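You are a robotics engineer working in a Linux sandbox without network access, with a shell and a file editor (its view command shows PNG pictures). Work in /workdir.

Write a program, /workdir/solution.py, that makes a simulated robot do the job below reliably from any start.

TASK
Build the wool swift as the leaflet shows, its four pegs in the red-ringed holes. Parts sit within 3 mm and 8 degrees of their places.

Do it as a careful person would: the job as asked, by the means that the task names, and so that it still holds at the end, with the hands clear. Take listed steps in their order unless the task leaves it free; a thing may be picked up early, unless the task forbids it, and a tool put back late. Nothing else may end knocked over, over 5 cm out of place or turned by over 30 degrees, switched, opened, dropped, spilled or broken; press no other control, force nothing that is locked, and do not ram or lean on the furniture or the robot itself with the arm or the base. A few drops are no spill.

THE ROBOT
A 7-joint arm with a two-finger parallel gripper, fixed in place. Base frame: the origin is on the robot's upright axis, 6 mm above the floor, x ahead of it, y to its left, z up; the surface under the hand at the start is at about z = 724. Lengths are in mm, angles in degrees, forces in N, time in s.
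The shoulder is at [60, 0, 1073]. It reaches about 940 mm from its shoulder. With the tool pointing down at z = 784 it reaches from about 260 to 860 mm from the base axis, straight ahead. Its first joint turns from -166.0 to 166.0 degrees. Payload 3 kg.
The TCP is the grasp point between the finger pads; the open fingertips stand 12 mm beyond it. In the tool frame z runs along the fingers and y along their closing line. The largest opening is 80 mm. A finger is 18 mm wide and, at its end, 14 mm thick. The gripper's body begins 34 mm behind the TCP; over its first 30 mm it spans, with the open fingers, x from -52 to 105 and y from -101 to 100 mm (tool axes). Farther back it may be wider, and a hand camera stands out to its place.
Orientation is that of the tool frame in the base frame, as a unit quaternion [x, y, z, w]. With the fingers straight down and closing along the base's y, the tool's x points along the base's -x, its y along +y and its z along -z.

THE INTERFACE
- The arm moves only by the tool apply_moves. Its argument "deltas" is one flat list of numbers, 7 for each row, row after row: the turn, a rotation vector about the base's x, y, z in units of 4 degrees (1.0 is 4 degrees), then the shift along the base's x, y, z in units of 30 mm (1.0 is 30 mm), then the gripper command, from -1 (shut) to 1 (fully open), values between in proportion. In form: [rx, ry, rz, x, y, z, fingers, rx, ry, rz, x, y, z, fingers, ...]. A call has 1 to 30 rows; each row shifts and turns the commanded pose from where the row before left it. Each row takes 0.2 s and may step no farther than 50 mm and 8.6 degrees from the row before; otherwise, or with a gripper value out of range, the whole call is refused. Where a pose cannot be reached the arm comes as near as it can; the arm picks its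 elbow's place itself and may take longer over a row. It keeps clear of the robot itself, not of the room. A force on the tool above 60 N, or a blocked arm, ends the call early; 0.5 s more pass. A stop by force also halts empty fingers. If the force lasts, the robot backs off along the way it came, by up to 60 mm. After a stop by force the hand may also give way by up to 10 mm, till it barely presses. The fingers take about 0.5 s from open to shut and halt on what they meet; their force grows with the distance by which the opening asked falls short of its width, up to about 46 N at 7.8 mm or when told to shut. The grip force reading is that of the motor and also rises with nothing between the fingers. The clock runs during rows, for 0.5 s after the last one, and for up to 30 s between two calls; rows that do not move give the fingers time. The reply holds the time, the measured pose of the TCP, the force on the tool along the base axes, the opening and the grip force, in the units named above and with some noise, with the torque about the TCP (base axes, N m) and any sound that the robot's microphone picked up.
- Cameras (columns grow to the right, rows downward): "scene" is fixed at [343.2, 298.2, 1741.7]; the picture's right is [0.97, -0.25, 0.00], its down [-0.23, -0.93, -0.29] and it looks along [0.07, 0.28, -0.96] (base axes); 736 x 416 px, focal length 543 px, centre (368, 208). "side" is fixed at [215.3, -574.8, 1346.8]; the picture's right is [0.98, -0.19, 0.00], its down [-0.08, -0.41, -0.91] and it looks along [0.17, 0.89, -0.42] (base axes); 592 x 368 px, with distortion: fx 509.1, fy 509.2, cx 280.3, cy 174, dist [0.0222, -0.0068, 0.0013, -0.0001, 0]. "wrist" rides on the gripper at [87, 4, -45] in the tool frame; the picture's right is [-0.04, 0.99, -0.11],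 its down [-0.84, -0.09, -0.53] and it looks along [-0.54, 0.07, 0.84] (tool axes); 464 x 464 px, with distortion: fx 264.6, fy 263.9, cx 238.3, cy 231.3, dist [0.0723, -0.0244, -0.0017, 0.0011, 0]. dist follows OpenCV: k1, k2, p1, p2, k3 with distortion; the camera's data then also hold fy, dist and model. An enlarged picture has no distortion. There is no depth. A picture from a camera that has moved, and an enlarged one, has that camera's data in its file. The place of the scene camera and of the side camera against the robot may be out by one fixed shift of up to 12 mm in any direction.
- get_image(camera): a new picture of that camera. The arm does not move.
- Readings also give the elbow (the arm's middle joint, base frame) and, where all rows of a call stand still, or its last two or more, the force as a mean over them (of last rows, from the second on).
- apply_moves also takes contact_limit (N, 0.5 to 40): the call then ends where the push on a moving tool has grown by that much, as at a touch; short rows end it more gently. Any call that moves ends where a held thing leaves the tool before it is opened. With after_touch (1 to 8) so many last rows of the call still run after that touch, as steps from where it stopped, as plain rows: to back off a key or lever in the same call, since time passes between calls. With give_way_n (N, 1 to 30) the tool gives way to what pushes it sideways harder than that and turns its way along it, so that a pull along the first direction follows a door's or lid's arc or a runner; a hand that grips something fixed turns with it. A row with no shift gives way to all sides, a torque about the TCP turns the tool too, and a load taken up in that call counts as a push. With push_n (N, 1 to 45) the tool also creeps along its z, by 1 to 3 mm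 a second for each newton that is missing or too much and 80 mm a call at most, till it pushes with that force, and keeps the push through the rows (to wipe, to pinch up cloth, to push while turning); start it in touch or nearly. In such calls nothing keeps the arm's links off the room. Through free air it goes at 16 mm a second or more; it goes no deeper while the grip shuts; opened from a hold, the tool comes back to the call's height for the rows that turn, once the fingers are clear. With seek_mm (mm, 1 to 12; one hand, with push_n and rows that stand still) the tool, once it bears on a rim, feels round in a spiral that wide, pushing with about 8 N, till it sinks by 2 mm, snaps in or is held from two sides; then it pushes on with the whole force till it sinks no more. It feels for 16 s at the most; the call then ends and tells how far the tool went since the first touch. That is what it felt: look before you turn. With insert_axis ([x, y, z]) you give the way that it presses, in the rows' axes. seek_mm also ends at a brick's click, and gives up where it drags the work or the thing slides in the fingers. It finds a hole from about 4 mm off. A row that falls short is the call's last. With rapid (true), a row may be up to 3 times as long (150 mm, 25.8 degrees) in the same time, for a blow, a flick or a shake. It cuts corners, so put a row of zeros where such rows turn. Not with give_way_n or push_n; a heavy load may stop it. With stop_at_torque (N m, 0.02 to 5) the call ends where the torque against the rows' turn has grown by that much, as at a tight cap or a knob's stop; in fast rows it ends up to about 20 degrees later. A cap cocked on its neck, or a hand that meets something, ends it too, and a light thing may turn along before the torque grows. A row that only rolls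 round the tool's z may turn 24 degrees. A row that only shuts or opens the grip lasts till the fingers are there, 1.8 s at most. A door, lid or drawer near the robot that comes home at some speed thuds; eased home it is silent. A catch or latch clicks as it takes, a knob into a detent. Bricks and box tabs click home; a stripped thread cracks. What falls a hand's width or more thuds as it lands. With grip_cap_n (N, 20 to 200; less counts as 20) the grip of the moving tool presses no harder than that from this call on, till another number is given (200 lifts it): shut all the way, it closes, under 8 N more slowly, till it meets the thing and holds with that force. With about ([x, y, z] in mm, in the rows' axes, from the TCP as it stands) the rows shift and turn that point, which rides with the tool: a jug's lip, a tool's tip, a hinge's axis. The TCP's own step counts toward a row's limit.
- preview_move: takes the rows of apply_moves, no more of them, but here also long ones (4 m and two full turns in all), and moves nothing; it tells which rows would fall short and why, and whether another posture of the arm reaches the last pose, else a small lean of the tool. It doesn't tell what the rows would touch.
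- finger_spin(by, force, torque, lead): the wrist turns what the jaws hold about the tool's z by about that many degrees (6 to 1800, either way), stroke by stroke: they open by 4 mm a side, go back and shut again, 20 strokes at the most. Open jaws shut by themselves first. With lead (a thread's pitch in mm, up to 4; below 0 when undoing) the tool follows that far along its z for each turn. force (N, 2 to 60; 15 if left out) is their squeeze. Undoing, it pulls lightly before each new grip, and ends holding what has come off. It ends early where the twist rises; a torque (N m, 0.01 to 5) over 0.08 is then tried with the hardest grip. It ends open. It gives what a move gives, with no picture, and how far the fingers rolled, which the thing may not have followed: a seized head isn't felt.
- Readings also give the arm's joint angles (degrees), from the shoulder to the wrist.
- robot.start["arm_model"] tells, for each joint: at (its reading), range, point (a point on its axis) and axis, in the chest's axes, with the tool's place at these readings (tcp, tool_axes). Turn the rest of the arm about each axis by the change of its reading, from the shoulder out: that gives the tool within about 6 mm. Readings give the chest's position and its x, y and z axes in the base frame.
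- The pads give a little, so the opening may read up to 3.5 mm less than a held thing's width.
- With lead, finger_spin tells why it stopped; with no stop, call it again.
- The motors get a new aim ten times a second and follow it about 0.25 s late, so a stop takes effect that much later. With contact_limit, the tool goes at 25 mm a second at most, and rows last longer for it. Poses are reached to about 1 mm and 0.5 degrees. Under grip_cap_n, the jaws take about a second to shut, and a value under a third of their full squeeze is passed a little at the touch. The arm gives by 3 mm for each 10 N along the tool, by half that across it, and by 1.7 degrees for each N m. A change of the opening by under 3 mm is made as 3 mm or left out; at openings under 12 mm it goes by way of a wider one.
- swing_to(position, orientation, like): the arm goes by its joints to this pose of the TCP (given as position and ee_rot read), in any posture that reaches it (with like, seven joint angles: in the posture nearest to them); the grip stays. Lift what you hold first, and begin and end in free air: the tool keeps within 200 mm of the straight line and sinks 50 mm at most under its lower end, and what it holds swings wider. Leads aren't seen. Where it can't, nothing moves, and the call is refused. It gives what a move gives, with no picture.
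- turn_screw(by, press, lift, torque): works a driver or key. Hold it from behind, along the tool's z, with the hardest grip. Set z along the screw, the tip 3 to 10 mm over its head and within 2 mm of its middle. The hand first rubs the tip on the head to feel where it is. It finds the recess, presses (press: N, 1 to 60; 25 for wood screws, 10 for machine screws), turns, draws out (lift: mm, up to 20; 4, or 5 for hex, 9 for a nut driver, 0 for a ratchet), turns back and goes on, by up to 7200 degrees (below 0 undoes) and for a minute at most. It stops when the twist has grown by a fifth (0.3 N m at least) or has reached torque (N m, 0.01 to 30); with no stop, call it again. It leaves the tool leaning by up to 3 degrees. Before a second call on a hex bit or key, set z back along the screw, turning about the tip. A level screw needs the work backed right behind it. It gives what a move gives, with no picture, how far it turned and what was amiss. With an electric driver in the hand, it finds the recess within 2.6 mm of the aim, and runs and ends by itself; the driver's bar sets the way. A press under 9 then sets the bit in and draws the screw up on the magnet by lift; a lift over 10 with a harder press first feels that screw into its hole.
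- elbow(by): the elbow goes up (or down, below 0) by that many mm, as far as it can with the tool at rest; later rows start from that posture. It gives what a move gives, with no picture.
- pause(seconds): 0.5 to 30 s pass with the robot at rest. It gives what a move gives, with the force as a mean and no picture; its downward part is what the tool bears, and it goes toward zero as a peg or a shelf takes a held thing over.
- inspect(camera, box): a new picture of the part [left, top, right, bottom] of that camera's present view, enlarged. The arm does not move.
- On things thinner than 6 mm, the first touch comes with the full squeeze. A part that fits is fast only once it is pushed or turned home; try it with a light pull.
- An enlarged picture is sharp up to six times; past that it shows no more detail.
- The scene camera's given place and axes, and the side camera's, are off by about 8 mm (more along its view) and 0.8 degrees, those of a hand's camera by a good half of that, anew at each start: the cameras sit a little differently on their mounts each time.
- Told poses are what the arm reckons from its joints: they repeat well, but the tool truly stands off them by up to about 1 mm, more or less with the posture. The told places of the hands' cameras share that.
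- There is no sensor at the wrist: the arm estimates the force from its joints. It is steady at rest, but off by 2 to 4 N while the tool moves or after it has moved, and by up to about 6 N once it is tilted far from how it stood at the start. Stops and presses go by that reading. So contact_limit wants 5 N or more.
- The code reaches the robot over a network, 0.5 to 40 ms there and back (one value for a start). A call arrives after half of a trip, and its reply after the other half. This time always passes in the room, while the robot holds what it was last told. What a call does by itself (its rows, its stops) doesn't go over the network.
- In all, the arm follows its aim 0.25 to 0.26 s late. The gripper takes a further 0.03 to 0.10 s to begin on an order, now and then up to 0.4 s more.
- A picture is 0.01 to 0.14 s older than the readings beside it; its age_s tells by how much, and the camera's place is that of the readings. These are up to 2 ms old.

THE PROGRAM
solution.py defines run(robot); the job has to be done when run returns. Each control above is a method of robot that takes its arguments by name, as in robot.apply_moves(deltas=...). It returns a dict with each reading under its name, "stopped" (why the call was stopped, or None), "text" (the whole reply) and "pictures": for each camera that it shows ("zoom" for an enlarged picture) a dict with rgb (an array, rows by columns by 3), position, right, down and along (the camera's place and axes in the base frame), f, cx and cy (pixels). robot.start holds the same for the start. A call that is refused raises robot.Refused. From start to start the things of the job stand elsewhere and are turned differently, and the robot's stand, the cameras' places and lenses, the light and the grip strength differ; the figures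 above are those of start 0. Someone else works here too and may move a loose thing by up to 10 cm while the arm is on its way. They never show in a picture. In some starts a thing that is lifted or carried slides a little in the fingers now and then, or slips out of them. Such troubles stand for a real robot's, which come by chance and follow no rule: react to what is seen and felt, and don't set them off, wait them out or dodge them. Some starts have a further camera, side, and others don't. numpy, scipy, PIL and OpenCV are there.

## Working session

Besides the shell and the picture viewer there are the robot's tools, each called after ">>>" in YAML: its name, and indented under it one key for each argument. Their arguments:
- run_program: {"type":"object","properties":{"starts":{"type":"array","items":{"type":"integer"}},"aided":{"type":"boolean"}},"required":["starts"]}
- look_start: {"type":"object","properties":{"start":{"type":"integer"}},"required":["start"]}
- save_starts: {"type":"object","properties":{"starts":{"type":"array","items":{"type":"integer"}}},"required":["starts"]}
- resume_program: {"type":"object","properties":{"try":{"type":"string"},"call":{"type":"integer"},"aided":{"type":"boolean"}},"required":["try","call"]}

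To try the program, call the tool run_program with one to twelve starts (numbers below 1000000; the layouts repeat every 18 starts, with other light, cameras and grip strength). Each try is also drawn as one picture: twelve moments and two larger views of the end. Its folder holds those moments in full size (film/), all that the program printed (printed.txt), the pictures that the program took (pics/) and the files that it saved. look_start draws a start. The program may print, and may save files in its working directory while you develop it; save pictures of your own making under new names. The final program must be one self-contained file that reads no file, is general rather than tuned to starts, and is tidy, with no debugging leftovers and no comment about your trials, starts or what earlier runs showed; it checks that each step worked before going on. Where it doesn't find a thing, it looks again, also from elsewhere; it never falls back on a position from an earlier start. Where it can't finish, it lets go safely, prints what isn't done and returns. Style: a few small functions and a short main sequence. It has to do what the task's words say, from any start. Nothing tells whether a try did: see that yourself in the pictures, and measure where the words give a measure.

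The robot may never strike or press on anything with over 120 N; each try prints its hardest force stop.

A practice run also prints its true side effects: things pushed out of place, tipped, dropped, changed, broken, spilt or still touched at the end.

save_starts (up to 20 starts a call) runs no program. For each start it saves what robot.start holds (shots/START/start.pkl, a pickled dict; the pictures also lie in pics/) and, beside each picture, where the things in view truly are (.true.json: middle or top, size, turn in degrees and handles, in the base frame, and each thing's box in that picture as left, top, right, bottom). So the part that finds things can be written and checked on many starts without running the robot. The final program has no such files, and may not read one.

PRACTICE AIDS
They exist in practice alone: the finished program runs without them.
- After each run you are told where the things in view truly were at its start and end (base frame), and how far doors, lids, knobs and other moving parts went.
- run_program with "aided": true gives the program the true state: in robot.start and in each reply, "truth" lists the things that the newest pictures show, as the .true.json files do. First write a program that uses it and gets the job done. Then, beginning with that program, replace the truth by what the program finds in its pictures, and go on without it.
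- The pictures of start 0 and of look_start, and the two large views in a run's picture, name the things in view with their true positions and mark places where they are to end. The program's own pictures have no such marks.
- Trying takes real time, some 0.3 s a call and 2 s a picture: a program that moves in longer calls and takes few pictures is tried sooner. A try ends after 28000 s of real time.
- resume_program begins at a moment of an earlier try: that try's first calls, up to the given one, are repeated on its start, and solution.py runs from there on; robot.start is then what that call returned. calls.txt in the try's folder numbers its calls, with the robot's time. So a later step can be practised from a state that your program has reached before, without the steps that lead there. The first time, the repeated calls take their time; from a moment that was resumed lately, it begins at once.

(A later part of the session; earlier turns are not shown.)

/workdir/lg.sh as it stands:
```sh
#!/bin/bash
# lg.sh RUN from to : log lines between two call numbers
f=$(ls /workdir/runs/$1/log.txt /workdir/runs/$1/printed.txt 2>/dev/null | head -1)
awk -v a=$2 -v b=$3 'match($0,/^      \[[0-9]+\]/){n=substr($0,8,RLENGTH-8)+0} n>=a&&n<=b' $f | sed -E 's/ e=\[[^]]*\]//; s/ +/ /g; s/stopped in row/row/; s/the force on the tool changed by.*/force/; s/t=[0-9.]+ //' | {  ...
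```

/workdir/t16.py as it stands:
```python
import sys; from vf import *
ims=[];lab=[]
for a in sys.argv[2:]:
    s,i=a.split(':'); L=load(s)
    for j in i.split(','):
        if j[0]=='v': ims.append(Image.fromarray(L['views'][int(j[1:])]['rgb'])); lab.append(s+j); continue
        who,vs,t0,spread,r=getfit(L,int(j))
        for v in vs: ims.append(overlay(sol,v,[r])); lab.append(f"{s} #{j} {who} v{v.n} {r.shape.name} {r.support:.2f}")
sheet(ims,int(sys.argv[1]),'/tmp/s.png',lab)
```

```bash
cd /workdir && ls runs/051_start302/pics | grep png | tr '\n' ' '; echo; ./lg.sh 052_start302 172 266 j | grep -v find_standing | cut -c1-200; grep SITE runs/052_start302/log.txt
```

```text
000_scene.png 000_side.png 000_wrist.png 003_zoom.png 005_zoom.png 009_zoom.png 011_zoom.png 015_zoom.png 030_zoom.png 032_zoom.png 035_zoom.png 039_zoom.png 044_zoom.png 049_zoom.png 051_zoom.png 054_zoom.png 056_zoom.png 060_zoom.png 063_zoom.png 065_zoom.png 067_zoom.png 070_zoom.png 072_zoom.png 074_zoom.png 076_zoom.png 079_zoom.png 081_zoom.png 083_zoom.png 086_zoom.png 088_zoom.png 090_zoom.png 093_zoom.png 095_zoom.png 097_zoom.png 100_zoom.png 107_zoom.png 114_zoom.png 116_zoom.png 119_zoom.png 123_zoom.png 125_zoom.png 128_zoom.png 130_zoom.png 132_zoom.png 134_zoom.png 137_zoom.png 139_zoom.png 141_zoom.png 144_zoom.png 147_zoom.png 153_zoom.png 158_zoom.png 162_zoom.png 164_zoom.png 169_zoom.png 171_zoom.png 177_zoom.png 183_zoom.png 190_zoom.png 197_zoom.png 200_zoom.png 206_zoom.png 213_zoom.png 219_zoom.png 226_zoom.png 229_zoom.png 
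 [172] apply n=2 p=[120.7, 581.9, 839.2] F=[-0.3, 1.3, 0.7] w=43.6 j=[69, 30, 16, 114, -16, 46, -14] 
 [173] apply n=2 p=[122.0, 581.0, 839.1] F=[-0.4, 0.5, 1.1] w=43.6 j=[69, 30, 16, 114, -16, 46, -14] 
 [174] apply {'contact_limit': 7} n=30 p=[121.1, 581.4, 784.7] F=[0.7, -0.1, 1.1] w=43.6 j=[70, 36, 14, 112, -18, 41, -12] 
 [175] apply n=2 p=[121.1, 581.4, 784.7] F=[0.7, -0.1, 1.3] w=56.5 j=[70, 36, 14, 112, -18, 41, -12] 
 [176] apply n=7 p=[121.1, 581.0, 826.1] F=[-0.5, 0.0, -0.3] w=56.5 j=[69, 31, 16, 114, -17, 44, -14] 
 [177] apply n=2 p=[121.1, 581.0, 826.1] F=[-0.6, -0.1, -0.4] w=79.6 j=[69, 31, 16, 114, -17, 44, -14] 
 [178] apply n=3 p=[174.6, 626.6, 863.9] F=[0.7, 0.4, 0.8] w=79.6 j=[67, 35, 16, 101, -16, 54, -19] 
 [180] apply n=5 p=[51.3, 582.7, 863.4] F=[0.9, -0.3, 2.1] w=79.6 j=[74, 27, 18, 114, -14, 48, -9] 
 fit#69 refit [179, 181] base bar p=[121.48 580.69 740.65] yaw=49.7 tilsup=0.99 d=[-0. -0.16 0.05] [ 0.04 -0.01 -0.06]
 fit#70 refit [179, 181] cross bar p=[121.44 580.64 740.67] yaw=139.8 tilsup=0.97 d=[0. 0.06 0.07] [0.01 0.01 0.02]
 fit#71 check_part [179, 181] spacer disc p=[121.39 580.89 761.48] yaw=49.8 tilsup=0.94 d=[0.16 0.2 0.65] [-0.11 0.05 0. ]
 misfit 0.71
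== call 181: step 4 lower arm
 [182] apply n=9 p=[329.4, 447.4, 866.6] F=[-0.6, 0.8, 1.0] w=79.6 j=[52, 18, 10, 128, -25, 44, -48] 
 fit#72 sight [183] lower arm p=[368.8 407.41 740.32] yaw=129.1 tilsup=0.05 d=[-0.15 -5.69 0. ] [0. 0. 0.38]
Setback: the lower arm is not where it was
== call 183: step 4 lower arm
 [184] apply n=7 p=[328.8, 447.4, 1091.0] F=[-0.7, -0.7, 0.3] w=79.6 j=[50, -2, 14, 117, -14, 72, -60] 
 [185] apply n=13 p=[328.0, 445.6, 1210.2] F=[0.0, -0.9, 1.3] w=79.6 j=[45, -8, 13, 107, 2, 81, -2] 
 [187] apply n=8 p=[505.7, 266.5, 1210.9] F=[-0.4, 0.4, 1.8] w=79.6 j=[35, -8, -4, 106, -1, 81, 0] 
 [189] apply n=8 p=[579.2, 27.0, 1210.9] F=[0.0, 0.8, 1.9] w=79.6 j=[21, -8, -16, 107, -2, 81, 2] 
 [191] apply n=19 p=[87.4, 519.9, 1210.2] F=[-0.3, 0.5, -0.3] w=79.6 j=[58, -8, 27, 107, 4, 81, -3] 
 [192] swing {'position': [87.4, 519.9, 1210.2], 'orientation': [-0.6883542494154418, 0.7253733006194699, -0.0010005148974061657, 0.0010005148974061657], 'like': [86.98316352851643, 0, 0, 110, 0, 70, 
 [194] apply n=8 p=[-159.3, 471.4, 1211.9] F=[0.7, -0.7, 2.1] w=79.6 j=[96, -8, 18, 107, 2, 81, -2] 
 [196] apply n=16 p=[381.5, 415.9, 1019.4] F=[0.3, 1.4, 1.1] w=79.6 j=[65, 0, -12, 127, 0, 54, 22] 
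 [198] apply n=5 p=[398.1, 426.0, 888.5] F=[0.9, 1.2, 1.5] w=79.6 j=[66, 16, -14, 128, 6, 37, 17] 
 fit#73 find_laths [197, 199] lower arm p=[377.66 418.89 740.48] yaw=119.8 tilsup=0.97 d=[ 3.68 0.58 -0.12] [ 0. 0. -0.23]
 [200] apply n=15 p=[350.3, 468.2, 867.3] F=[0.8, 0.2, 0.3] w=79.6 j=[65, 22, -4, 121, -16, 47, -47] 
 fit#74 sight [201] lower arm p=[377.09 419.07 740.48] yaw=119.8 tilsup=0.99 d=[0.44 0.4 0.01] [0. 0. 0.03]
 [202] apply n=2 p=[350.2, 468.2, 867.3] F=[0.8, 0.2, 0.2] w=46.6 j=[65, 22, -4, 121, -16, 46, -47] 
 [203] apply n=3 p=[349.3, 467.5, 791.6] F=[1.4, -0.1, 1.0] w=46.6 j=[64, 31, -4, 120, -17, 38, -44] 
 [204] apply {'contact_limit': 10} n=10 p=[349.1, 468.2, 756.3] F=[0.9, -0.7, 1.2] w=46.6 j=[64, 36, -4, 118, -18, 35, -43] 
 [205] apply n=2 p=[349.1, 468.2, 756.4] F=[0.6, -1.0, 1.2] w=34.2 j=[64, 36, -4, 118, -18, 35, -43] 
 [206] apply {'contact_limit': 20} n=7 p=[349.4, 467.9, 786.3] F=[1.3, 0.7, -2.0] w=34.2 j=[64, 32, -3, 120, -18, 38, -44] 
 fit#75 fit_ends [207] lower arm p=[377.06 419.1 770.86] yaw=119.8 tilsup=0.99 d=[ 0.43 -0.17 0.14] [-0.01 0.02 -0.07]
 [208] apply n=13 p=[219.7, 596.6, 843.0] F=[-0.3, 1.1, 0.0] w=34.2 j=[76, 36, -3, 99, 9, 58, 18] 
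 [210] apply n=7 p=[120.9, 680.9, 842.2] F=[0.4, -0.2, -1.2] w=34.2 j=[84, 47, -1, 80, 10, 66, 28] 
 fit#76 refit [209, 211] base bar p=[121.68 580.44 740.45] yaw=49.8 tilsup=0.98 d=[-0. -0.32 -0.15] [-0.01 -0. 0.01]
 fit#77 refit [209, 211] cross bar p=[121.88 580.67 740.54] yaw=139.8 tilsup=1.00 d=[ 0. -0.31 -0.06] [-0. -0.01 0.01]
 fit#78 seat [209, 211] spindle p=[121.84 580.65 743.63] yaw=49.8 tilsup=0.77 d=[-0.05 0.02 0. ] [-0.13 -0.03 -0. ]
 [212] apply n=4 p=[157.8, 623.3, 844.2] F=[-1.2, 1.5, 0.0] w=34.2 j=[81, 38, -2, 96, 9, 60, 24] 
 fit#79 fit_ends [213] lower arm p=[121.76 580.39 828.46] yaw=49.8 tilsup=0.89 d=[ 0.07 -0.01 -0.08] [-0.05 -0.11 -0.04]
 [214] apply n=3 p=[158.0, 623.4, 832.0] F=[-0.8, 0.3, 0.4] w=34.2 j=[81, 39, -2, 96, 10, 58, 24] 
 [215] apply {'contact_limit': 7} n=20 p=[158.2, 623.9, 797.1] F=[0.0, 0.1, 1.0] w=34.2 j=[80, 43, -1, 95, 10, 56, 23] 
 [216] apply n=2 p=[158.2, 623.9, 797.1] F=[0.0, 0.1, 1.3] w=47.2 j=[80, 43, -1, 95, 10, 56, 23] 
 [217] apply n=7 p=[158.4, 623.4, 837.3] F=[-0.4, 0.2, 0.5] w=47.2 j=[80, 38, -1, 96, 9, 59, 24] 
 [218] apply n=2 p=[158.4, 623.4, 837.3] F=[-0.4, 0.1, 0.6] w=79.9 j=[80, 38, -1, 96, 9, 59, 24] 
 [219] apply n=3 p=[226.8, 603.9, 871.8] F=[1.2, -0.4, 1.6] w=79.9 j=[77, 35, -4, 96, 9, 63, 18] 
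 [221] apply n=5 p=[127.2, 688.1, 870.6] F=[0.6, 0.7, 1.1] w=79.9 j=[83, 46, 0, 77, 9, 70, 29] 
 fit#80 refit [220, 222] base bar p=[121.75 580.79 740.74] yaw=49.8 tilsup=0.98 d=[-0. 0.17 0.14] [-0. -0.02 -0.02]
 fit#81 refit [220, 222] cross bar p=[121.73 580.76 740.55] yaw=139.8 tilsup=0.99 d=[-0. 0.03 -0.05] [-0. -0. 0.01]
 fit#82 check_part [220, 222] lower arm p=[121.98 581.11 781.04] yaw=49.8 tilsup=0.98 d=[ 0.42 0.04 -0. ] [ 0.26 -0.12 -0.01]
 misfit 0.41
== call 222: step 5 upper arm
 [223] apply n=27 p=[109.5, 795.0, 868.1] F=[0.5, -0.5, 0.9] w=79.9 j=[79, 58, 16, 63, -31, 57, -106] 
 fit#83 sight [224] upper arm p=[158.71 821.14 740.78] yaw=29.5 tilsup=0.99 d=[-0.58 -0.27 0.01] [ 0. 0. -0.07]
 [225] apply n=2 p=[109.6, 794.9, 868.0] F=[0.5, -0.6, 0.9] w=47.0 j=[79, 58, 16, 63, -31, 57, -106] 
 [226] apply n=3 p=[109.3, 794.6, 792.5] F=[1.2, 1.0, 0.4] w=47.0 j=[80, 65, 14, 60, -33, 52, -104] 
 [227] apply {'contact_limit': 10} n=10 p=[109.1, 794.3, 757.2] F=[-0.2, 0.0, 0.6] w=47.0 j=[81, 70, 14, 57, -34, 50, -104] 
 [228] apply n=2 p=[109.1, 794.3, 757.0] F=[0.1, 0.0, 0.9] w=34.2 j=[81, 70, 14, 57, -34, 50, -104] 
 [229] apply {'contact_limit': 20} n=6 p=[109.7, 793.5, 787.5] F=[-0.4, 0.4, -2.2] w=34.2 j=[80, 66, 14, 60, -33, 51, -104] 
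 fit#84 fit_ends [230] upper arm p=[158.18 821.25 770.88] yaw=29.5 tilsup=0.99 d=[-0.31 -0. -0.05] [0. 0.13 0.09]
 [231] apply n=4 p=[109.7, 793.6, 847.5] F=[0.0, 0.4, -1.1] w=34.2 j=[79, 59, 16, 63, -32, 55, -105] 
 [232] apply n=13 p=[106.4, 680.0, 848.4] F=[0.8, 0.1, -0.5] w=34.2 j=[84, 44, 6, 85, -18, 62, -41] 
 [233] apply n=2 p=[106.6, 679.1, 843.0] F=[0.6, 0.6, -1.1] w=34.2 j=[84, 44, 6, 85, -18, 61, -41] 
 [235] apply n=7 p=[21.8, 580.3, 843.7] F=[0.6, 0.3, -1.4] w=34.2 j=[89, 30, 7, 110, -18, 53, -32] 
 fit#85 refit [234, 236] lower arm p=[122.78 583.41 780.96] yaw=49.7 tilsup=0.33 d=[ 2.7 0.91 -0.09] [-0. -0.02 -0.06]
Setback: the lower arm is not where it was put
== call 236: step 5 upper arm
 [237] apply n=16 p=[184.0, 515.1, 1079.8] F=[0.7, 0.0, -0.6] w=34.2 j=[79, -3, -2, 121, 0, 62, 33] 
 [239] apply n=12 p=[46.2, 530.2, 1079.4] F=[1.1, 1.3, -0.3] w=34.2 j=[85, -3, 6, 121, 0, 62, -33] 
 fit#86 find_swift [238, 240] lower arm p=[121.36 581.48 781.04] yaw=49.2 tilsup=0.05 d=[0.31 0.75 0. ] [ 0. 0. -0.55]
 fit#87 find_swift [238, 240] lower arm p=[ 65.64 557.22 781.04] yaw=82.0 tilsup=0.57 d=[14.74 -8.93 0. ] [0. 0. 4.47]
 fit#88 fit_ends [241] upper arm p=[ 74.29 487.41 1048.13] yaw=-56.6 tilsup=0.16 d=[ 1.61 -0.37 -0.53] [ 0.03 0.03 -0. ]
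 fit#89 fit_ends [241] upper arm p=[ 67.04 499.29 1032.35] yaw=-56.4 tilsup=0.98 d=[ -7.85 0.11 -18.48] [-0.01 19.11 0.15]
 fit#90 fit_ends [241] upper arm p=[ 67.04 499.25 1031.89] yaw=-56.4 tilsup=0.98 d=[ -9.56 0.1 -12.17] [-0.02 18.27 0.16]
 fit#91 fit_ends [241] upper arm p=[ 67.74 498.05 1027.41] yaw=-56.7 tilsup=0.54 d=[-9.16 0.03 -8.41] [ 0.04 8.33 -0.14]
 [242] apply n=12 p=[1.6, 631.8, 839.6] F=[1.0, 0.5, -1.9] w=34.2 j=[100, 40, 3, 96, -37, 64, -47] 
 [244] apply n=2 p=[1.3, 631.4, 849.3] F=[0.0, -0.8, -2.6] w=34.2 j=[102, 39, 2, 96, -36, 64, -48] 
 [245] apply n=7 p=[-17.2, 503.6, 849.3] F=[-0.5, 0.7, -2.5] w=34.2 j=[103, 23, 4, 123, -39, 57, -37] 
 [246] apply n=2 p=[-17.0, 503.1, 840.4] F=[0.7, -0.3, -1.7] w=34.2 j=[103, 24, 4, 123, -39, 56, -36] 
 fit#92 refit [243, 247] lower arm p=[ 67.96 558.34 781.02] yaw=83.4 tilsup=0.58 d=[ 1.43 -2.14 -0.02] [-0. 0.01 1.47]
 [248] apply n=2 p=[-16.9, 503.2, 850.3] F=[0.6, 0.4, -1.8] w=34.2 j=[102, 22, 5, 124, -39, 57, -37] 
 [249] apply n=4 p=[11.1, 565.3, 849.8] F=[-0.5, -1.5, -2.7] w=34.2 j=[101, 29, 2, 113, -39, 58, -43] 
 [250] apply n=2 p=[11.1, 565.4, 847.5] F=[-0.3, -1.0, -2.1] w=34.2 j=[101, 29, 2, 113, -39, 58, -43] 
 fit#93 fit_ends [251] upper arm p=[ 67.84 558.38 828.14] yaw=-6.8 tilsup=0.98 d=[-0.2 -0.13 -0.47] [ 0.02 0.73 -0.01]
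 [252] apply n=3 p=[10.3, 565.1, 834.8] F=[-1.0, -1.2, -2.5] w=34.2 j=[102, 31, 2, 113, -40, 57, -42] 
 [253] apply {'contact_limit': 7} n=20 p=[9.8, 565.1, 802.5] F=[-0.1, 0.2, -1.2] w=34.2 j=[102, 35, 1, 112, -42, 55, -40] STOP row 20: force
 [254] apply n=2 p=[10.6, 565.4, 802.2] F=[-0.8, 0.7, -1.1] w=34.2 j=[102, 35, 1, 112, -42, 55, -40] 
 [255] apply n=2 p=[10.6, 565.4, 802.3] F=[-0.1, 0.5, -0.6] w=47.2 j=[102, 35, 1, 112, -42, 55, -40] 
 [256] apply n=7 p=[10.7, 564.9, 842.2] F=[0.0, -0.4, -0.8] w=47.2 j=[101, 30, 2, 113, -41, 58, -42] 
 [257] apply n=2 p=[10.7, 564.9, 842.2] F=[0.1, -0.3, -0.8] w=79.9 j=[101, 30, 2, 113, -41, 58, -42] 
 [258] apply n=3 p=[-21.2, 633.2, 863.8] F=[0.8, -0.1, -0.7] w=79.9 j=[102, 38, 4, 95, -38, 67, -47] 
 [260] apply n=5 p=[-35.2, 504.1, 863.6] F=[0.0, -0.9, -0.7] w=79.9 j=[104, 22, 5, 122, -39, 60, -37] 
 fit#94 refit [259, 261] lower arm p=[ 67.05 559.26 781.03] yaw=85.5 tilsup=0.54 d=[ 0.82 1.01 -0.01] [0.01 0.02 2.1 ]
 fit#95 check_part [259, 261] upper arm p=[ 67.24 560.45 785.97] yaw=173.0 tilsup=0.60 d=[-0.09 -1.2 4.93] [ 0.73 -0.97 -2.57]
 misfit 5.1
Setback: the upper arm does not sit in its place
 [262] apply n=7 p=[-35.3, 503.9, 1090.6] F=[0.2, 0.6, -1.0] w=79.9 j=[102, 2, 10, 114, -31, 83, -53] 
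 [263] swing {'position': [-35.3, 503.9, 1090.6], 'orientation': [0.9984571278301156, -0.05552804593388911, 0.0, 0.0], 'like': [100.70956269390099, 0, 0, 110, 0, 70, -72.92411747673276]} n=0 p=[-35.5,
Not fitted: upper arm, peg, peg, peg, peg
 [264] apply n=13 p=[65.8, 410.3, 1160.4] F=[0.5, -0.2, 0.6] w=79.9 j=[82, -27, 6, 132, 3, 75, -2] 
END built 5 cpu 39.066671892
SITE [120.  580.  740.6] 50.00000000000001 6.467599894710738 3.838794708251953
```

View /workdir/runs/052_start302/film.png

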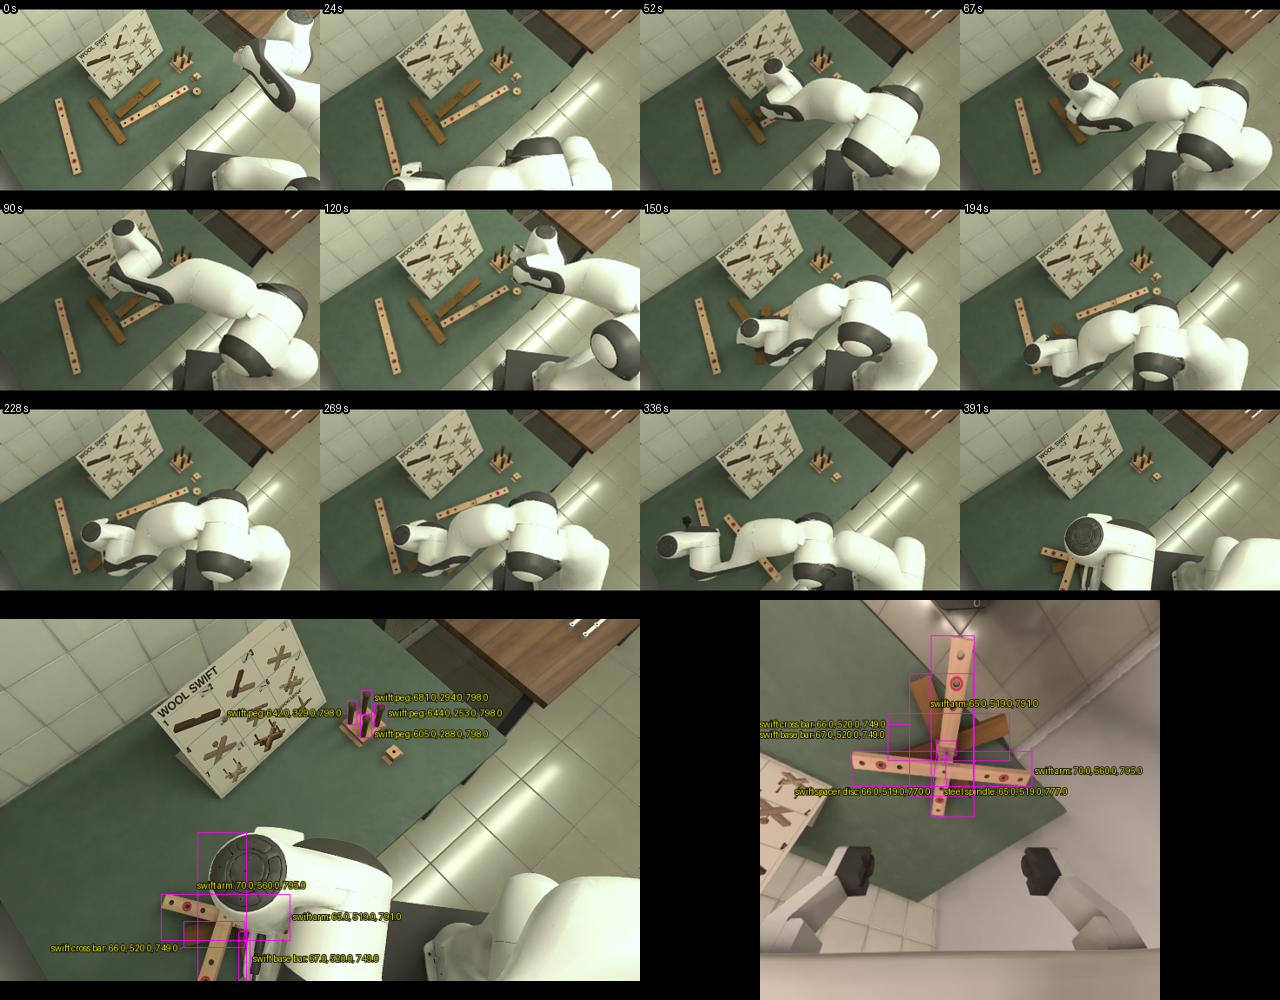

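```bash
cd /workdir && ./lg.sh 052_start302 76 135 | grep -v find_standing | cut -c1-170; for d in runs/050_* runs/025_* runs/052*; do echo $(basename $d) $(grep -E 'fit_ends.*(bar|arm)' $d/log.txt | sed -E 's/.*tilt=([0-9.]+) sup=([0-9.]+).*/\1(\2)/' | tr '\n' ' '); done
```

```text
 [76] apply n=17 p=[490.6, 179.6, 949.2] F=[0.3, -0.2, 1.4] w=79.9 
 [78] apply n=10 p=[492.3, 199.9, 949.3] F=[0.6, -0.1, 1.5] w=79.9 
 [80] apply n=10 p=[476.4, 210.7, 949.4] F=[1.7, 0.3, 1.6] w=79.9 
SITE [120. 580. 740.6] 50.00000000000001 6.467599894710738 3.838794708251953
 [82] apply n=18 p=[433.2, 474.2, 865.8] F=[0.5, -0.2, 1.1] w=79.9 
 fit#39 sight [83] base bar p=[400.96 500.42 740.11] yaw=141.3 tilsup=0.99 d=[-0.66 0.11 0.02] [0. 0. 0.05]
 [84] apply n=2 p=[433.3, 474.2, 865.8] F=[0.0, -0.4, 1.0] w=57.1 
 [85] apply n=3 p=[434.2, 473.9, 790.6] F=[0.9, 0.5, 1.0] w=57.1 
 [86] apply {'contact_limit': 10} n=10 p=[434.1, 474.0, 755.6] F=[1.5, 0.1, 2.4] w=57.1 
 [87] apply n=2 p=[434.0, 474.0, 755.7] F=[1.1, 0.0, 2.3] w=44.3 
 [88] apply {'contact_limit': 20} n=6 p=[434.3, 474.0, 786.0] F=[1.1, -0.3, -0.5] w=44.3 
 fit#40 fit_ends [89] base bar p=[401.13 500.77 771.03] yaw=141.3 tilsup=0.96 d=[0.07 0.01 0.53] [-0.02 -0.03 0.05]
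 [90] apply n=2 p=[434.3, 473.9, 795.4] F=[0.4, -0.4, -0.2] w=44.3 
 [91] apply n=30 p=[149.3, 533.9, 798.9] F=[0.8, -0.6, -0.7] w=44.5 
 [92] apply n=7 p=[92.6, 545.8, 799.8] F=[0.6, -0.5, -1.1] w=44.3 
 fit#41 fit_ends [93] base bar p=[120.59 577.47 780.61] yaw=48.8 tilsup=0.65 d=[-0.3 -0.3 -4.61] [ 0.11 2.15 -0.67]
 fit#42 fit_ends [93] base bar p=[119.51 576.8 779.8 ] yaw=49.5 tilsup=0.94 d=[-1.52 0.08 -4.42] [0.08 5.9 0.01]
 fit#43 fit_ends [93] base bar p=[119.47 576.76 779.71] yaw=49.5 tilsup=0.94 d=[-1.55 0.05 2.49] [0.06 5.76 0.01]
 fit#44 fit_ends [93] base bar p=[119.45 576.72 779.6 ] yaw=49.5 tilsup=0.94 d=[-1.58 0. 10.38] [0.05 5.59 0.02]
 [94] apply n=5 p=[92.8, 546.4, 764.7] F=[0.3, 0.4, -0.9] w=44.3 
 [95] apply n=2 p=[92.6, 547.4, 764.5] F=[0.4, -0.6, -1.5] w=44.3 
 [96] apply {'contact_limit': 7} n=6 p=[92.2, 547.4, 756.3] F=[0.5, 0.1, 1.7] w=44.5 
 [97] apply n=2 p=[93.2, 547.2, 756.3] F=[1.1, -0.3, 2.8] w=44.3 
 [98] apply n=2 p=[93.0, 547.4, 755.4] F=[1.6, -1.4, 1.2] w=57.4 
 [99] apply n=6 p=[92.8, 547.3, 794.4] F=[0.5, 0.4, 1.1] w=57.4 
 [100] apply n=2 p=[92.8, 547.3, 794.4] F=[0.5, 0.4, 1.1] w=79.9 
 [101] apply n=3 p=[27.6, 571.3, 831.6] F=[0.6, -0.5, 1.7] w=79.9 
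 [103] apply n=5 p=[127.1, 487.6, 832.7] F=[0.7, 0.0, 1.2] w=79.9 
 fit#45 check_part [102, 104] base bar p=[121.21 580.35 740.51] yaw=49.9 tilsup=0.98 d=[ 1.05 -0.7 -0.09] [ 0.24 -0.33 -0.13]
== call 104: step 1 cross bar
 [105] apply n=27 p=[296.0, 680.2, 863.6] F=[-0.4, -1.2, 1.7] w=79.9 
 fit#46 sight [106] cross bar p=[257.2 640.5 740.2] yaw=45.5 tilsup=0.98 d=[ 0.46 -0.39 0.04] [ 0. 0. -0.03]
 [107] apply n=2 p=[296.0, 680.2, 863.8] F=[-0.5, -1.2, 1.8] w=57.1 
 [108] apply n=3 p=[296.9, 679.9, 789.2] F=[0.0, 0.8, 1.0] w=57.1 
 [109] apply {'contact_limit': 10} n=10 p=[296.9, 680.2, 755.3] F=[0.0, -0.3, 2.9] w=57.1 
 [110] apply n=2 p=[296.9, 680.2, 755.4] F=[0.2, -0.7, 2.9] w=44.5 
 [111] apply {'contact_limit': 20} n=6 p=[297.0, 680.4, 784.6] F=[0.4, 0.9, -0.2] w=44.5 
 fit#47 fit_ends [112] cross bar p=[257.5 640.35 769.99] yaw=45.4 tilsup=0.98 d=[-0.05 0.26 0.51] [ 0.01 -0.03 -0.17]
 [113] apply n=2 p=[297.6, 680.4, 795.0] F=[0.8, 0.1, -1.3] w=44.5 
 [114] apply n=14 p=[105.0, 679.0, 796.3] F=[0.4, 0.7, 0.1] w=44.5 
 [116] apply n=7 p=[21.5, 579.0, 795.2] F=[1.4, 0.9, -0.2] w=44.5 
 fit#48 refit [115, 117] base bar p=[120.97 580.71 740.78] yaw=49.8 tilsup=0.99 d=[0.12 0.41 0.18] [-0.02 -0.09 -0.04]
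 [118] apply n=4 p=[78.9, 616.5, 791.3] F=[0.1, 0.7, -2.1] w=44.5 
 fit#49 fit_ends [119] cross bar p=[121.53 579.23 773.86] yaw=139.5 tilsup=0.11 d=[-0.36 0.64 -2.7 ] [-0.06 -0.34 -0.09]
 fit#50 fit_ends [119] cross bar p=[120.17 581.48 767.34] yaw=139.8 tilsup=0.99 d=[ 2.14 -0.21 -8.22] [-0.04 -8.68 0.19]
 fit#51 fit_ends [119] cross bar p=[120.19 581.47 767.29] yaw=139.8 tilsup=0.98 d=[ 2.11 -0.18 -1.27] [-0.04 -8.53 0.19]
 fit#52 fit_ends [119] cross bar p=[120.2 581.44 767.22] yaw=139.8 tilsup=0.98 d=[ 2.08 -0.15 6.66] [-0.01 -8.38 0.19]
 [120] apply n=3 p=[77.2, 617.7, 780.9] F=[0.1, -0.5, 0.2] w=44.5 
 [121] apply {'contact_limit': 7} n=14 p=[77.5, 617.4, 756.0] F=[-0.5, 0.2, 0.6] w=44.5 STOP row 14: force
 [122] apply n=2 p=[77.5, 617.5, 756.1] F=[-0.3, 0.2, 2.1] w=57.4 
 [123] apply n=7 p=[77.7, 617.5, 795.9] F=[0.5, -0.4, 1.0] w=57.4 
 [124] apply n=2 p=[77.6, 617.5, 795.9] F=[0.5, -0.4, 1.0] w=79.9 
 [125] apply n=3 p=[99.5, 683.3, 833.1] F=[0.0, 0.7, 0.6] w=79.9 
 [127] apply n=5 p=[16.2, 584.2, 832.0] F=[1.9, 0.4, 1.3] w=79.9 
 fit#53 refit [126, 128] base bar p=[121.19 580.53 740.53] yaw=49.7 tilsup=1.00 d=[-0. -0.28 -0.07] [ 0. -0.03 -0.13]
 fit#54 check_part [126, 128] cross bar p=[121.76 580.59 741.01] yaw=139.8 tilsup=0.99 d=[-0.4 -0.42 0.41] [-0.41 0.22 0.11]
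 misfit 0.65
== call 128: step 2 spindle
 [129] apply n=18 p=[538.2, 206.9, 864.4] F=[0.8, -0.5, 0.6] w=79.9 
 fit#55 sight [130] spindle p=[538.74 207.67 744.6 ] yaw=0.0 tilsup=0.81 d=[ 0.37 -0.05 0. ] [0. 0. 0.]
 [131] apply n=2 p=[538.3, 206.9, 864.5] F=[0.9, -0.6, 0.4] w=21.2 
 [132] apply n=2 p=[538.6, 206.9, 840.1] F=[0.9, -0.3, 1.4] w=21.2 
 [133] apply {'contact_limit': 10} n=10 p=[538.2, 207.4, 804.7] F=[-0.4, 0.7, 1.6] w=21.2 
 [134] apply n=2 p=[538.2, 207.6, 804.9] F=[0.8, 0.7, 1.7] w=7.9 
 [135] apply {'contact_limit': 20} n=6 p=[538.1, 207.4, 834.2] F=[0.7, -0.4, 0.9] w=7.9 
 fit#56 fit_ends [136] spindle p=[538.84 207.91 774.04] yaw=44.9 tilsup=0.73 d=[ 0.46 -0.14 0.12] [-0.02 0.01 -0. ]
050_start200 0.2(0.98) 0.2(0.98) 0.1(0.83) 0.3(0.96) 0.1(0.99) 0.2(0.83) 0.2(0.97) 0.3(0.96)
050_start201 0.2(0.93) 0.1(0.98) 0.2(0.99) 0.4(0.96) 0.0(0.98) 0.2(0.97)
050_start202 0.2(0.97) 0.4(0.96) 0.3(0.86) 0.2(0.96) 0.4(0.98) 0.4(0.96) 0.4(0.88) 2.2(0.93)
050_start203 0.1(0.96) 0.2(0.98) 0.3(0.99) 0.1(0.96) 0.1(0.97) 0.9(0.70) 4.2(0.97) 4.1(0.97) 1.3(0.38) 0.1(0.99) 2.2(0.98)
050_start204 0.1(0.98) 3.5(0.97) 0.4(0.95) 0.2(0.82) 0.3(0.96) 0.2(0.91)
050_start205 0.2(0.97) 0.0(0.94) 0.1(0.98) 0.3(0.97) 0.2(0.98) 0.1(0.98)
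050_start206 0.3(0.99) 0.1(0.99) 0.3(0.91) 2.9(0.98) 0.3(0.98) 0.2(0.97) 0.1(0.99) 2.4(0.99)
050_start207 0.2(0.98) 0.2(0.99) 0.3(0.97) 0.1(0.96) 0.1(0.99) 0.2(0.84) 0.4(0.86) 0.2(0.98)
050_start208 0.1(0.99) 0.2(0.99) 0.4(0.76) 0.5(0.76) 0.5(0.77) 9.4(0.19) 0.2(0.92) 0.1(0.99) 2.7(0.95) 0.1(0.92) 0.4(0.28) 6.8(0.98) 6.7(0.98) 6.6(0.98)
050_start209 0.1(0.97) 0.2(0.95) 0.3(0.99) 0.4(0.96) 0.2(0.98) 0.5(0.25) 6.9(0.83) 6.8(0.85) 6.6(0.83) 0.2(0.97) 0.2(0.96)
050_start210 0.3(0.96) 0.1(0.96) 0.1(0.96) 2.3(0.97) 1.5(0.98) 0.2(0.96)
050_start211 0.1(0.94) 0.2(0.94) 0.1(0.95) 0.1(0.91) 0.4(0.96) 0.1(0.92) 0.3(0.92) 0.1(0.96)
025_start100
025_start101
025_start102
025_start103
025_start104
025_start105
025_start106
025_start107
025_start108
025_start109
025_start110
025_start111
052_start302 0.6(0.96) 2.0(0.65) 5.8(0.94) 5.7(0.94) 5.5(0.94) 0.2(0.98) 0.3(0.11) 8.6(0.99) 8.5(0.98) 8.3(0.98) 0.3(0.99) 0.1(0.89) 0.4(0.99) 15.5(0.16) 34.6(0.98) 33.7(0.98) 23.8(0.54) 0.6(0.98)
052_start303
052_start310 0.1(0.93) 0.2(0.93) 0.1(0.80) 0.1(0.80) 0.1(0.45) 12.2(0.06) 0.1(0.95) 0.1(0.98) 0.2(0.97) 0.3(0.93) 0.1(0.92)
```

```bash
cd /workdir && python t16.py 3 052_start302:v230,v234,v236,v238,v241,v251
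```

```text
(no output)
```

View /tmp/s.png

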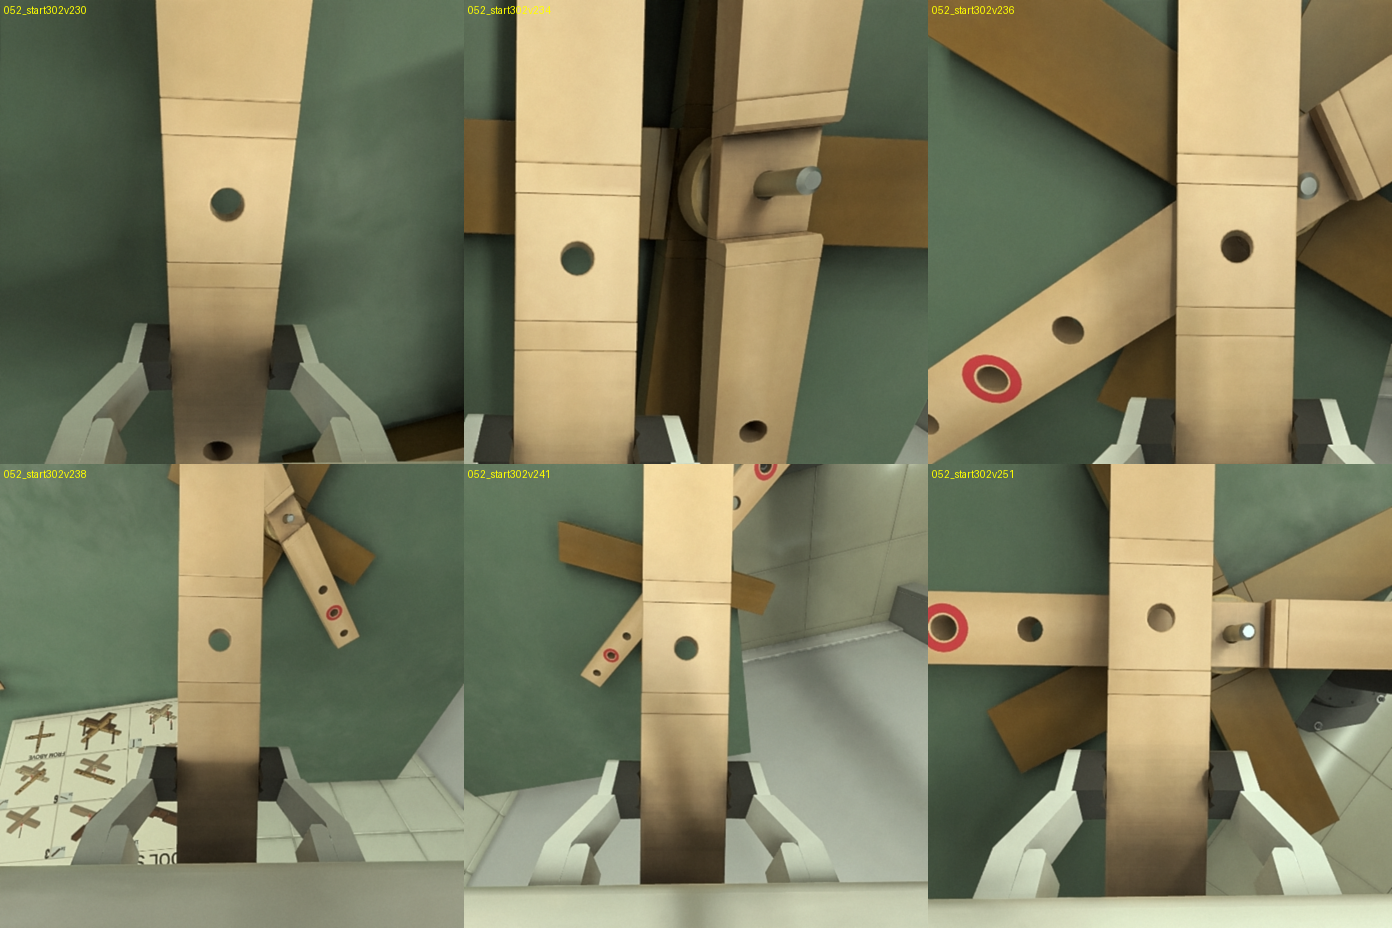

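```bash
cd /workdir && cat vf.py; cat > t41.py <<'E'
import glob,re,sys,numpy as np,collections
rows=[]
for f in sorted(glob.glob('runs/0*/log.txt')):
    p=None;cur=None
    for l in open(f):
        m=re.match(r'\s+\[(\d+)\] t=(\S+) .*?p=\[([^\]]*)\].* w=(\S+)',l)
        if m: p=np.array(eval('['+m[3]+']')); t=float(m[2]); n=int(m[1]); continue
        if ' sight ' in l: cur=None
        m=re.match(r'\s+fit#\d+ (fit_ends|regard_held|fit_held) \[(\d+)\] (\w+ (?:bar|arm)) p=\[([^\]]*)\] yaw=\S+ tilt=(\S+) sup=(\S+) d=\[([^\]]*)\] \[([^\]]*)\]',l)
        if m and p is not None:
            q=np.array(m[4].split(),float)
            if cur is None: cur=dict(run=f.split('/')[1],name=m[3],off=np.hypot(*(q-p)[:2]),dz=(p-q)[2],v={}); rows.append(cur)
            s=float(m[6]); v=int(m[2])
            if s>cur['v'].get(v,(0,))[0]: cur['v'][v]=(s,float(m[8].split()[1]),np.array(m[7].split(),float))
by=collections.defaultdict(list)
for r in rows:
    if len(r['v'])<2: continue
    a=max(abs(v[1]) for v in r['v'].values()); by[(r['name'][-3:],min((42,56,70),key=lambda o:abs(o-r['off'])))].append(a)
    if a>1.5: print(r['run'],r['name'],round(r['off']),round(r['dz'],1),[(k,v[0],v[1],v[2][[0,2]].tolist()) for k,v in r['v'].items() if abs(v[1])>1])
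for k,v in sorted(by.items()): v=np.array(v); print(k,len(v),(v>1.5).sum(),(v>5).sum(),(v>10).sum())
E
python t41.py
```

```text
# usage: vf.py RUN cols fitindex...   -> /tmp/s.png
import sys,glob; from dev import *
def load(run): return pickle.load(open(f'runs/{run}/log.pkl','rb'))
def getfit(L,i):
    who,ns,scr,t0,spread,r=L['fits'][i]; vs=[]
    for n,sc in zip(ns,scr):
        v=fat(L['views'][n]); v.screens=[unpack(t) for t in sc]; vs.append(v)
    return who,vs,unpack(t0),spread,unpack(r)
if __name__=='__main__':
    L=load(sys.argv[1]); ims=[];lab=[]
    for i in sys.argv[3:]:
        if i[0]=='v': ims.append(Image.fromarray(L['views'][int(i[1:])]['rgb'])); lab.append(i); continue
        who,vs,t0,spread,r=getfit(L,int(i))
        for v in vs: ims.append(overlay(sol,v,[r])); lab.append(f"#{i} {who} v{v.n} {r.shape.name} {r.support:.2f}")
    sheet(ims,int(sys.argv[2]),'/tmp/s.png',lab)
019_start18 upper arm 70 14.5 [(183, 0.9, 4.75, [-1.23, 8.91])]
019_start24 lower arm 56 14.7 [(342, 0.99, -4.38, [1.13, -5.49])]
019_start24 upper arm 57 15.0 [(368, 0.99, 3.2, [-0.78, -4.26])]
021_start24 cross bar 56 14.6 [(109, 0.98, 2.69, [-0.58, -3.22])]
021_start28 base bar 44 13.8 [(80, 0.24, -3.17, [1.13, 5.55]), (82, 0.25, 1.17, [0.03, 8.58]), (84, 0.25, -3.66, [1.89, 5.39])]
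023_start10 upper arm 56 14.8 [(199, 0.98, 4.03, [-0.99, -5.04])]
023_start3 cross bar 70 14.5 [(91, 0.76, 3.07, [-0.93, -4.24])]
024_start15 upper arm 57 14.7 [(277, 0.99, 3.48, [-0.71, -4.42])]
024_start25 cross bar 57 11.6 [(121, 0.97, -1.9, [0.55, -2.26])]
025_start103 lower arm 42 14.7 [(195, 0.96, -1.88, [0.53, -2.76])]
036_start41 cross bar 57 15.4 [(114, 0.94, -2.73, [0.52, -3.34])]
036_start44 cross bar 56 15.3 [(112, 0.97, -1.81, [0.34, -2.27])]
039_start40 lower arm 42 15.3 [(338, 0.96, 4.49, [-1.14, -3.57])]
046_start53 lower arm 56 14.3 [(671, 0.98, -3.83, [0.98, -3.86])]
046_start53 upper arm 56 15.7 [(695, 0.98, -4.57, [1.3, -4.69])]
046_start54 lower arm 42 15.2 [(497, 0.99, 7.31, [-1.89, -6.61])]
046_start56 cross bar 57 15.0 [(114, 0.98, -3.09, [0.66, -3.67])]
046_start60 lower arm 55 14.9 [(371, 0.98, 2.71, [-0.72, -4.27])]
046_start63 lower arm 55 20.6 [(285, 0.99, 1.85, [-1.31, -3.81])]
047_start56 lower arm 55 15.9 [(385, 0.98, -2.48, [0.71, -4.45])]
049_start53 lower arm 56 14.8 [(473, 0.98, -1.85, [0.5, -3.14])]
049_start53 upper arm 56 15.8 [(500, 0.98, -2.52, [0.52, -4.8])]
050_start202 upper arm 57 14.2 [(330, 0.93, 2.2, [-0.42, -3.1])]
050_start203 lower arm 42 14.9 [(193, 0.97, -3.98, [0.94, -3.13])]
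050_start203 upper arm 56 16.3 [(219, 0.98, 2.2, [-0.24, -4.36])]
050_start204 cross bar 56 15.0 [(87, 0.97, -3.61, [0.7, -4.27])]
050_start206 cross bar 57 14.8 [(109, 0.98, 3.12, [-0.59, -3.67])]
050_start206 upper arm 55 15.5 [(215, 0.99, 2.44, [-0.2, -3.87])]
050_start208 lower arm 43 14.3 [(211, 0.95, 3.09, [-0.88, -4.17])]
050_start208 upper arm 57 14.1 [(240, 0.98, 6.92, [-1.79, -7.96])]
050_start209 lower arm 56 14.8 [(257, 0.85, 6.67, [-1.85, 0.24])]
050_start210 lower arm 43 14.7 [(203, 0.97, -2.42, [0.74, -3.59])]
052_start302 base bar 43 15.0 [(93, 0.94, 5.9, [-1.52, -4.42])]
052_start302 cross bar 56 14.6 [(119, 0.99, -8.68, [2.14, -8.22])]
052_start302 upper arm 56 16.6 [(241, 0.98, 19.11, [-7.85, -18.48])]
('arm', 42) 54 6 1 0
('arm', 56) 87 17 3 1
('arm', 70) 18 1 0 0
('bar', 42) 47 2 1 0
('bar', 56) 78 8 1 0
('bar', 70) 23 1 0 0
```

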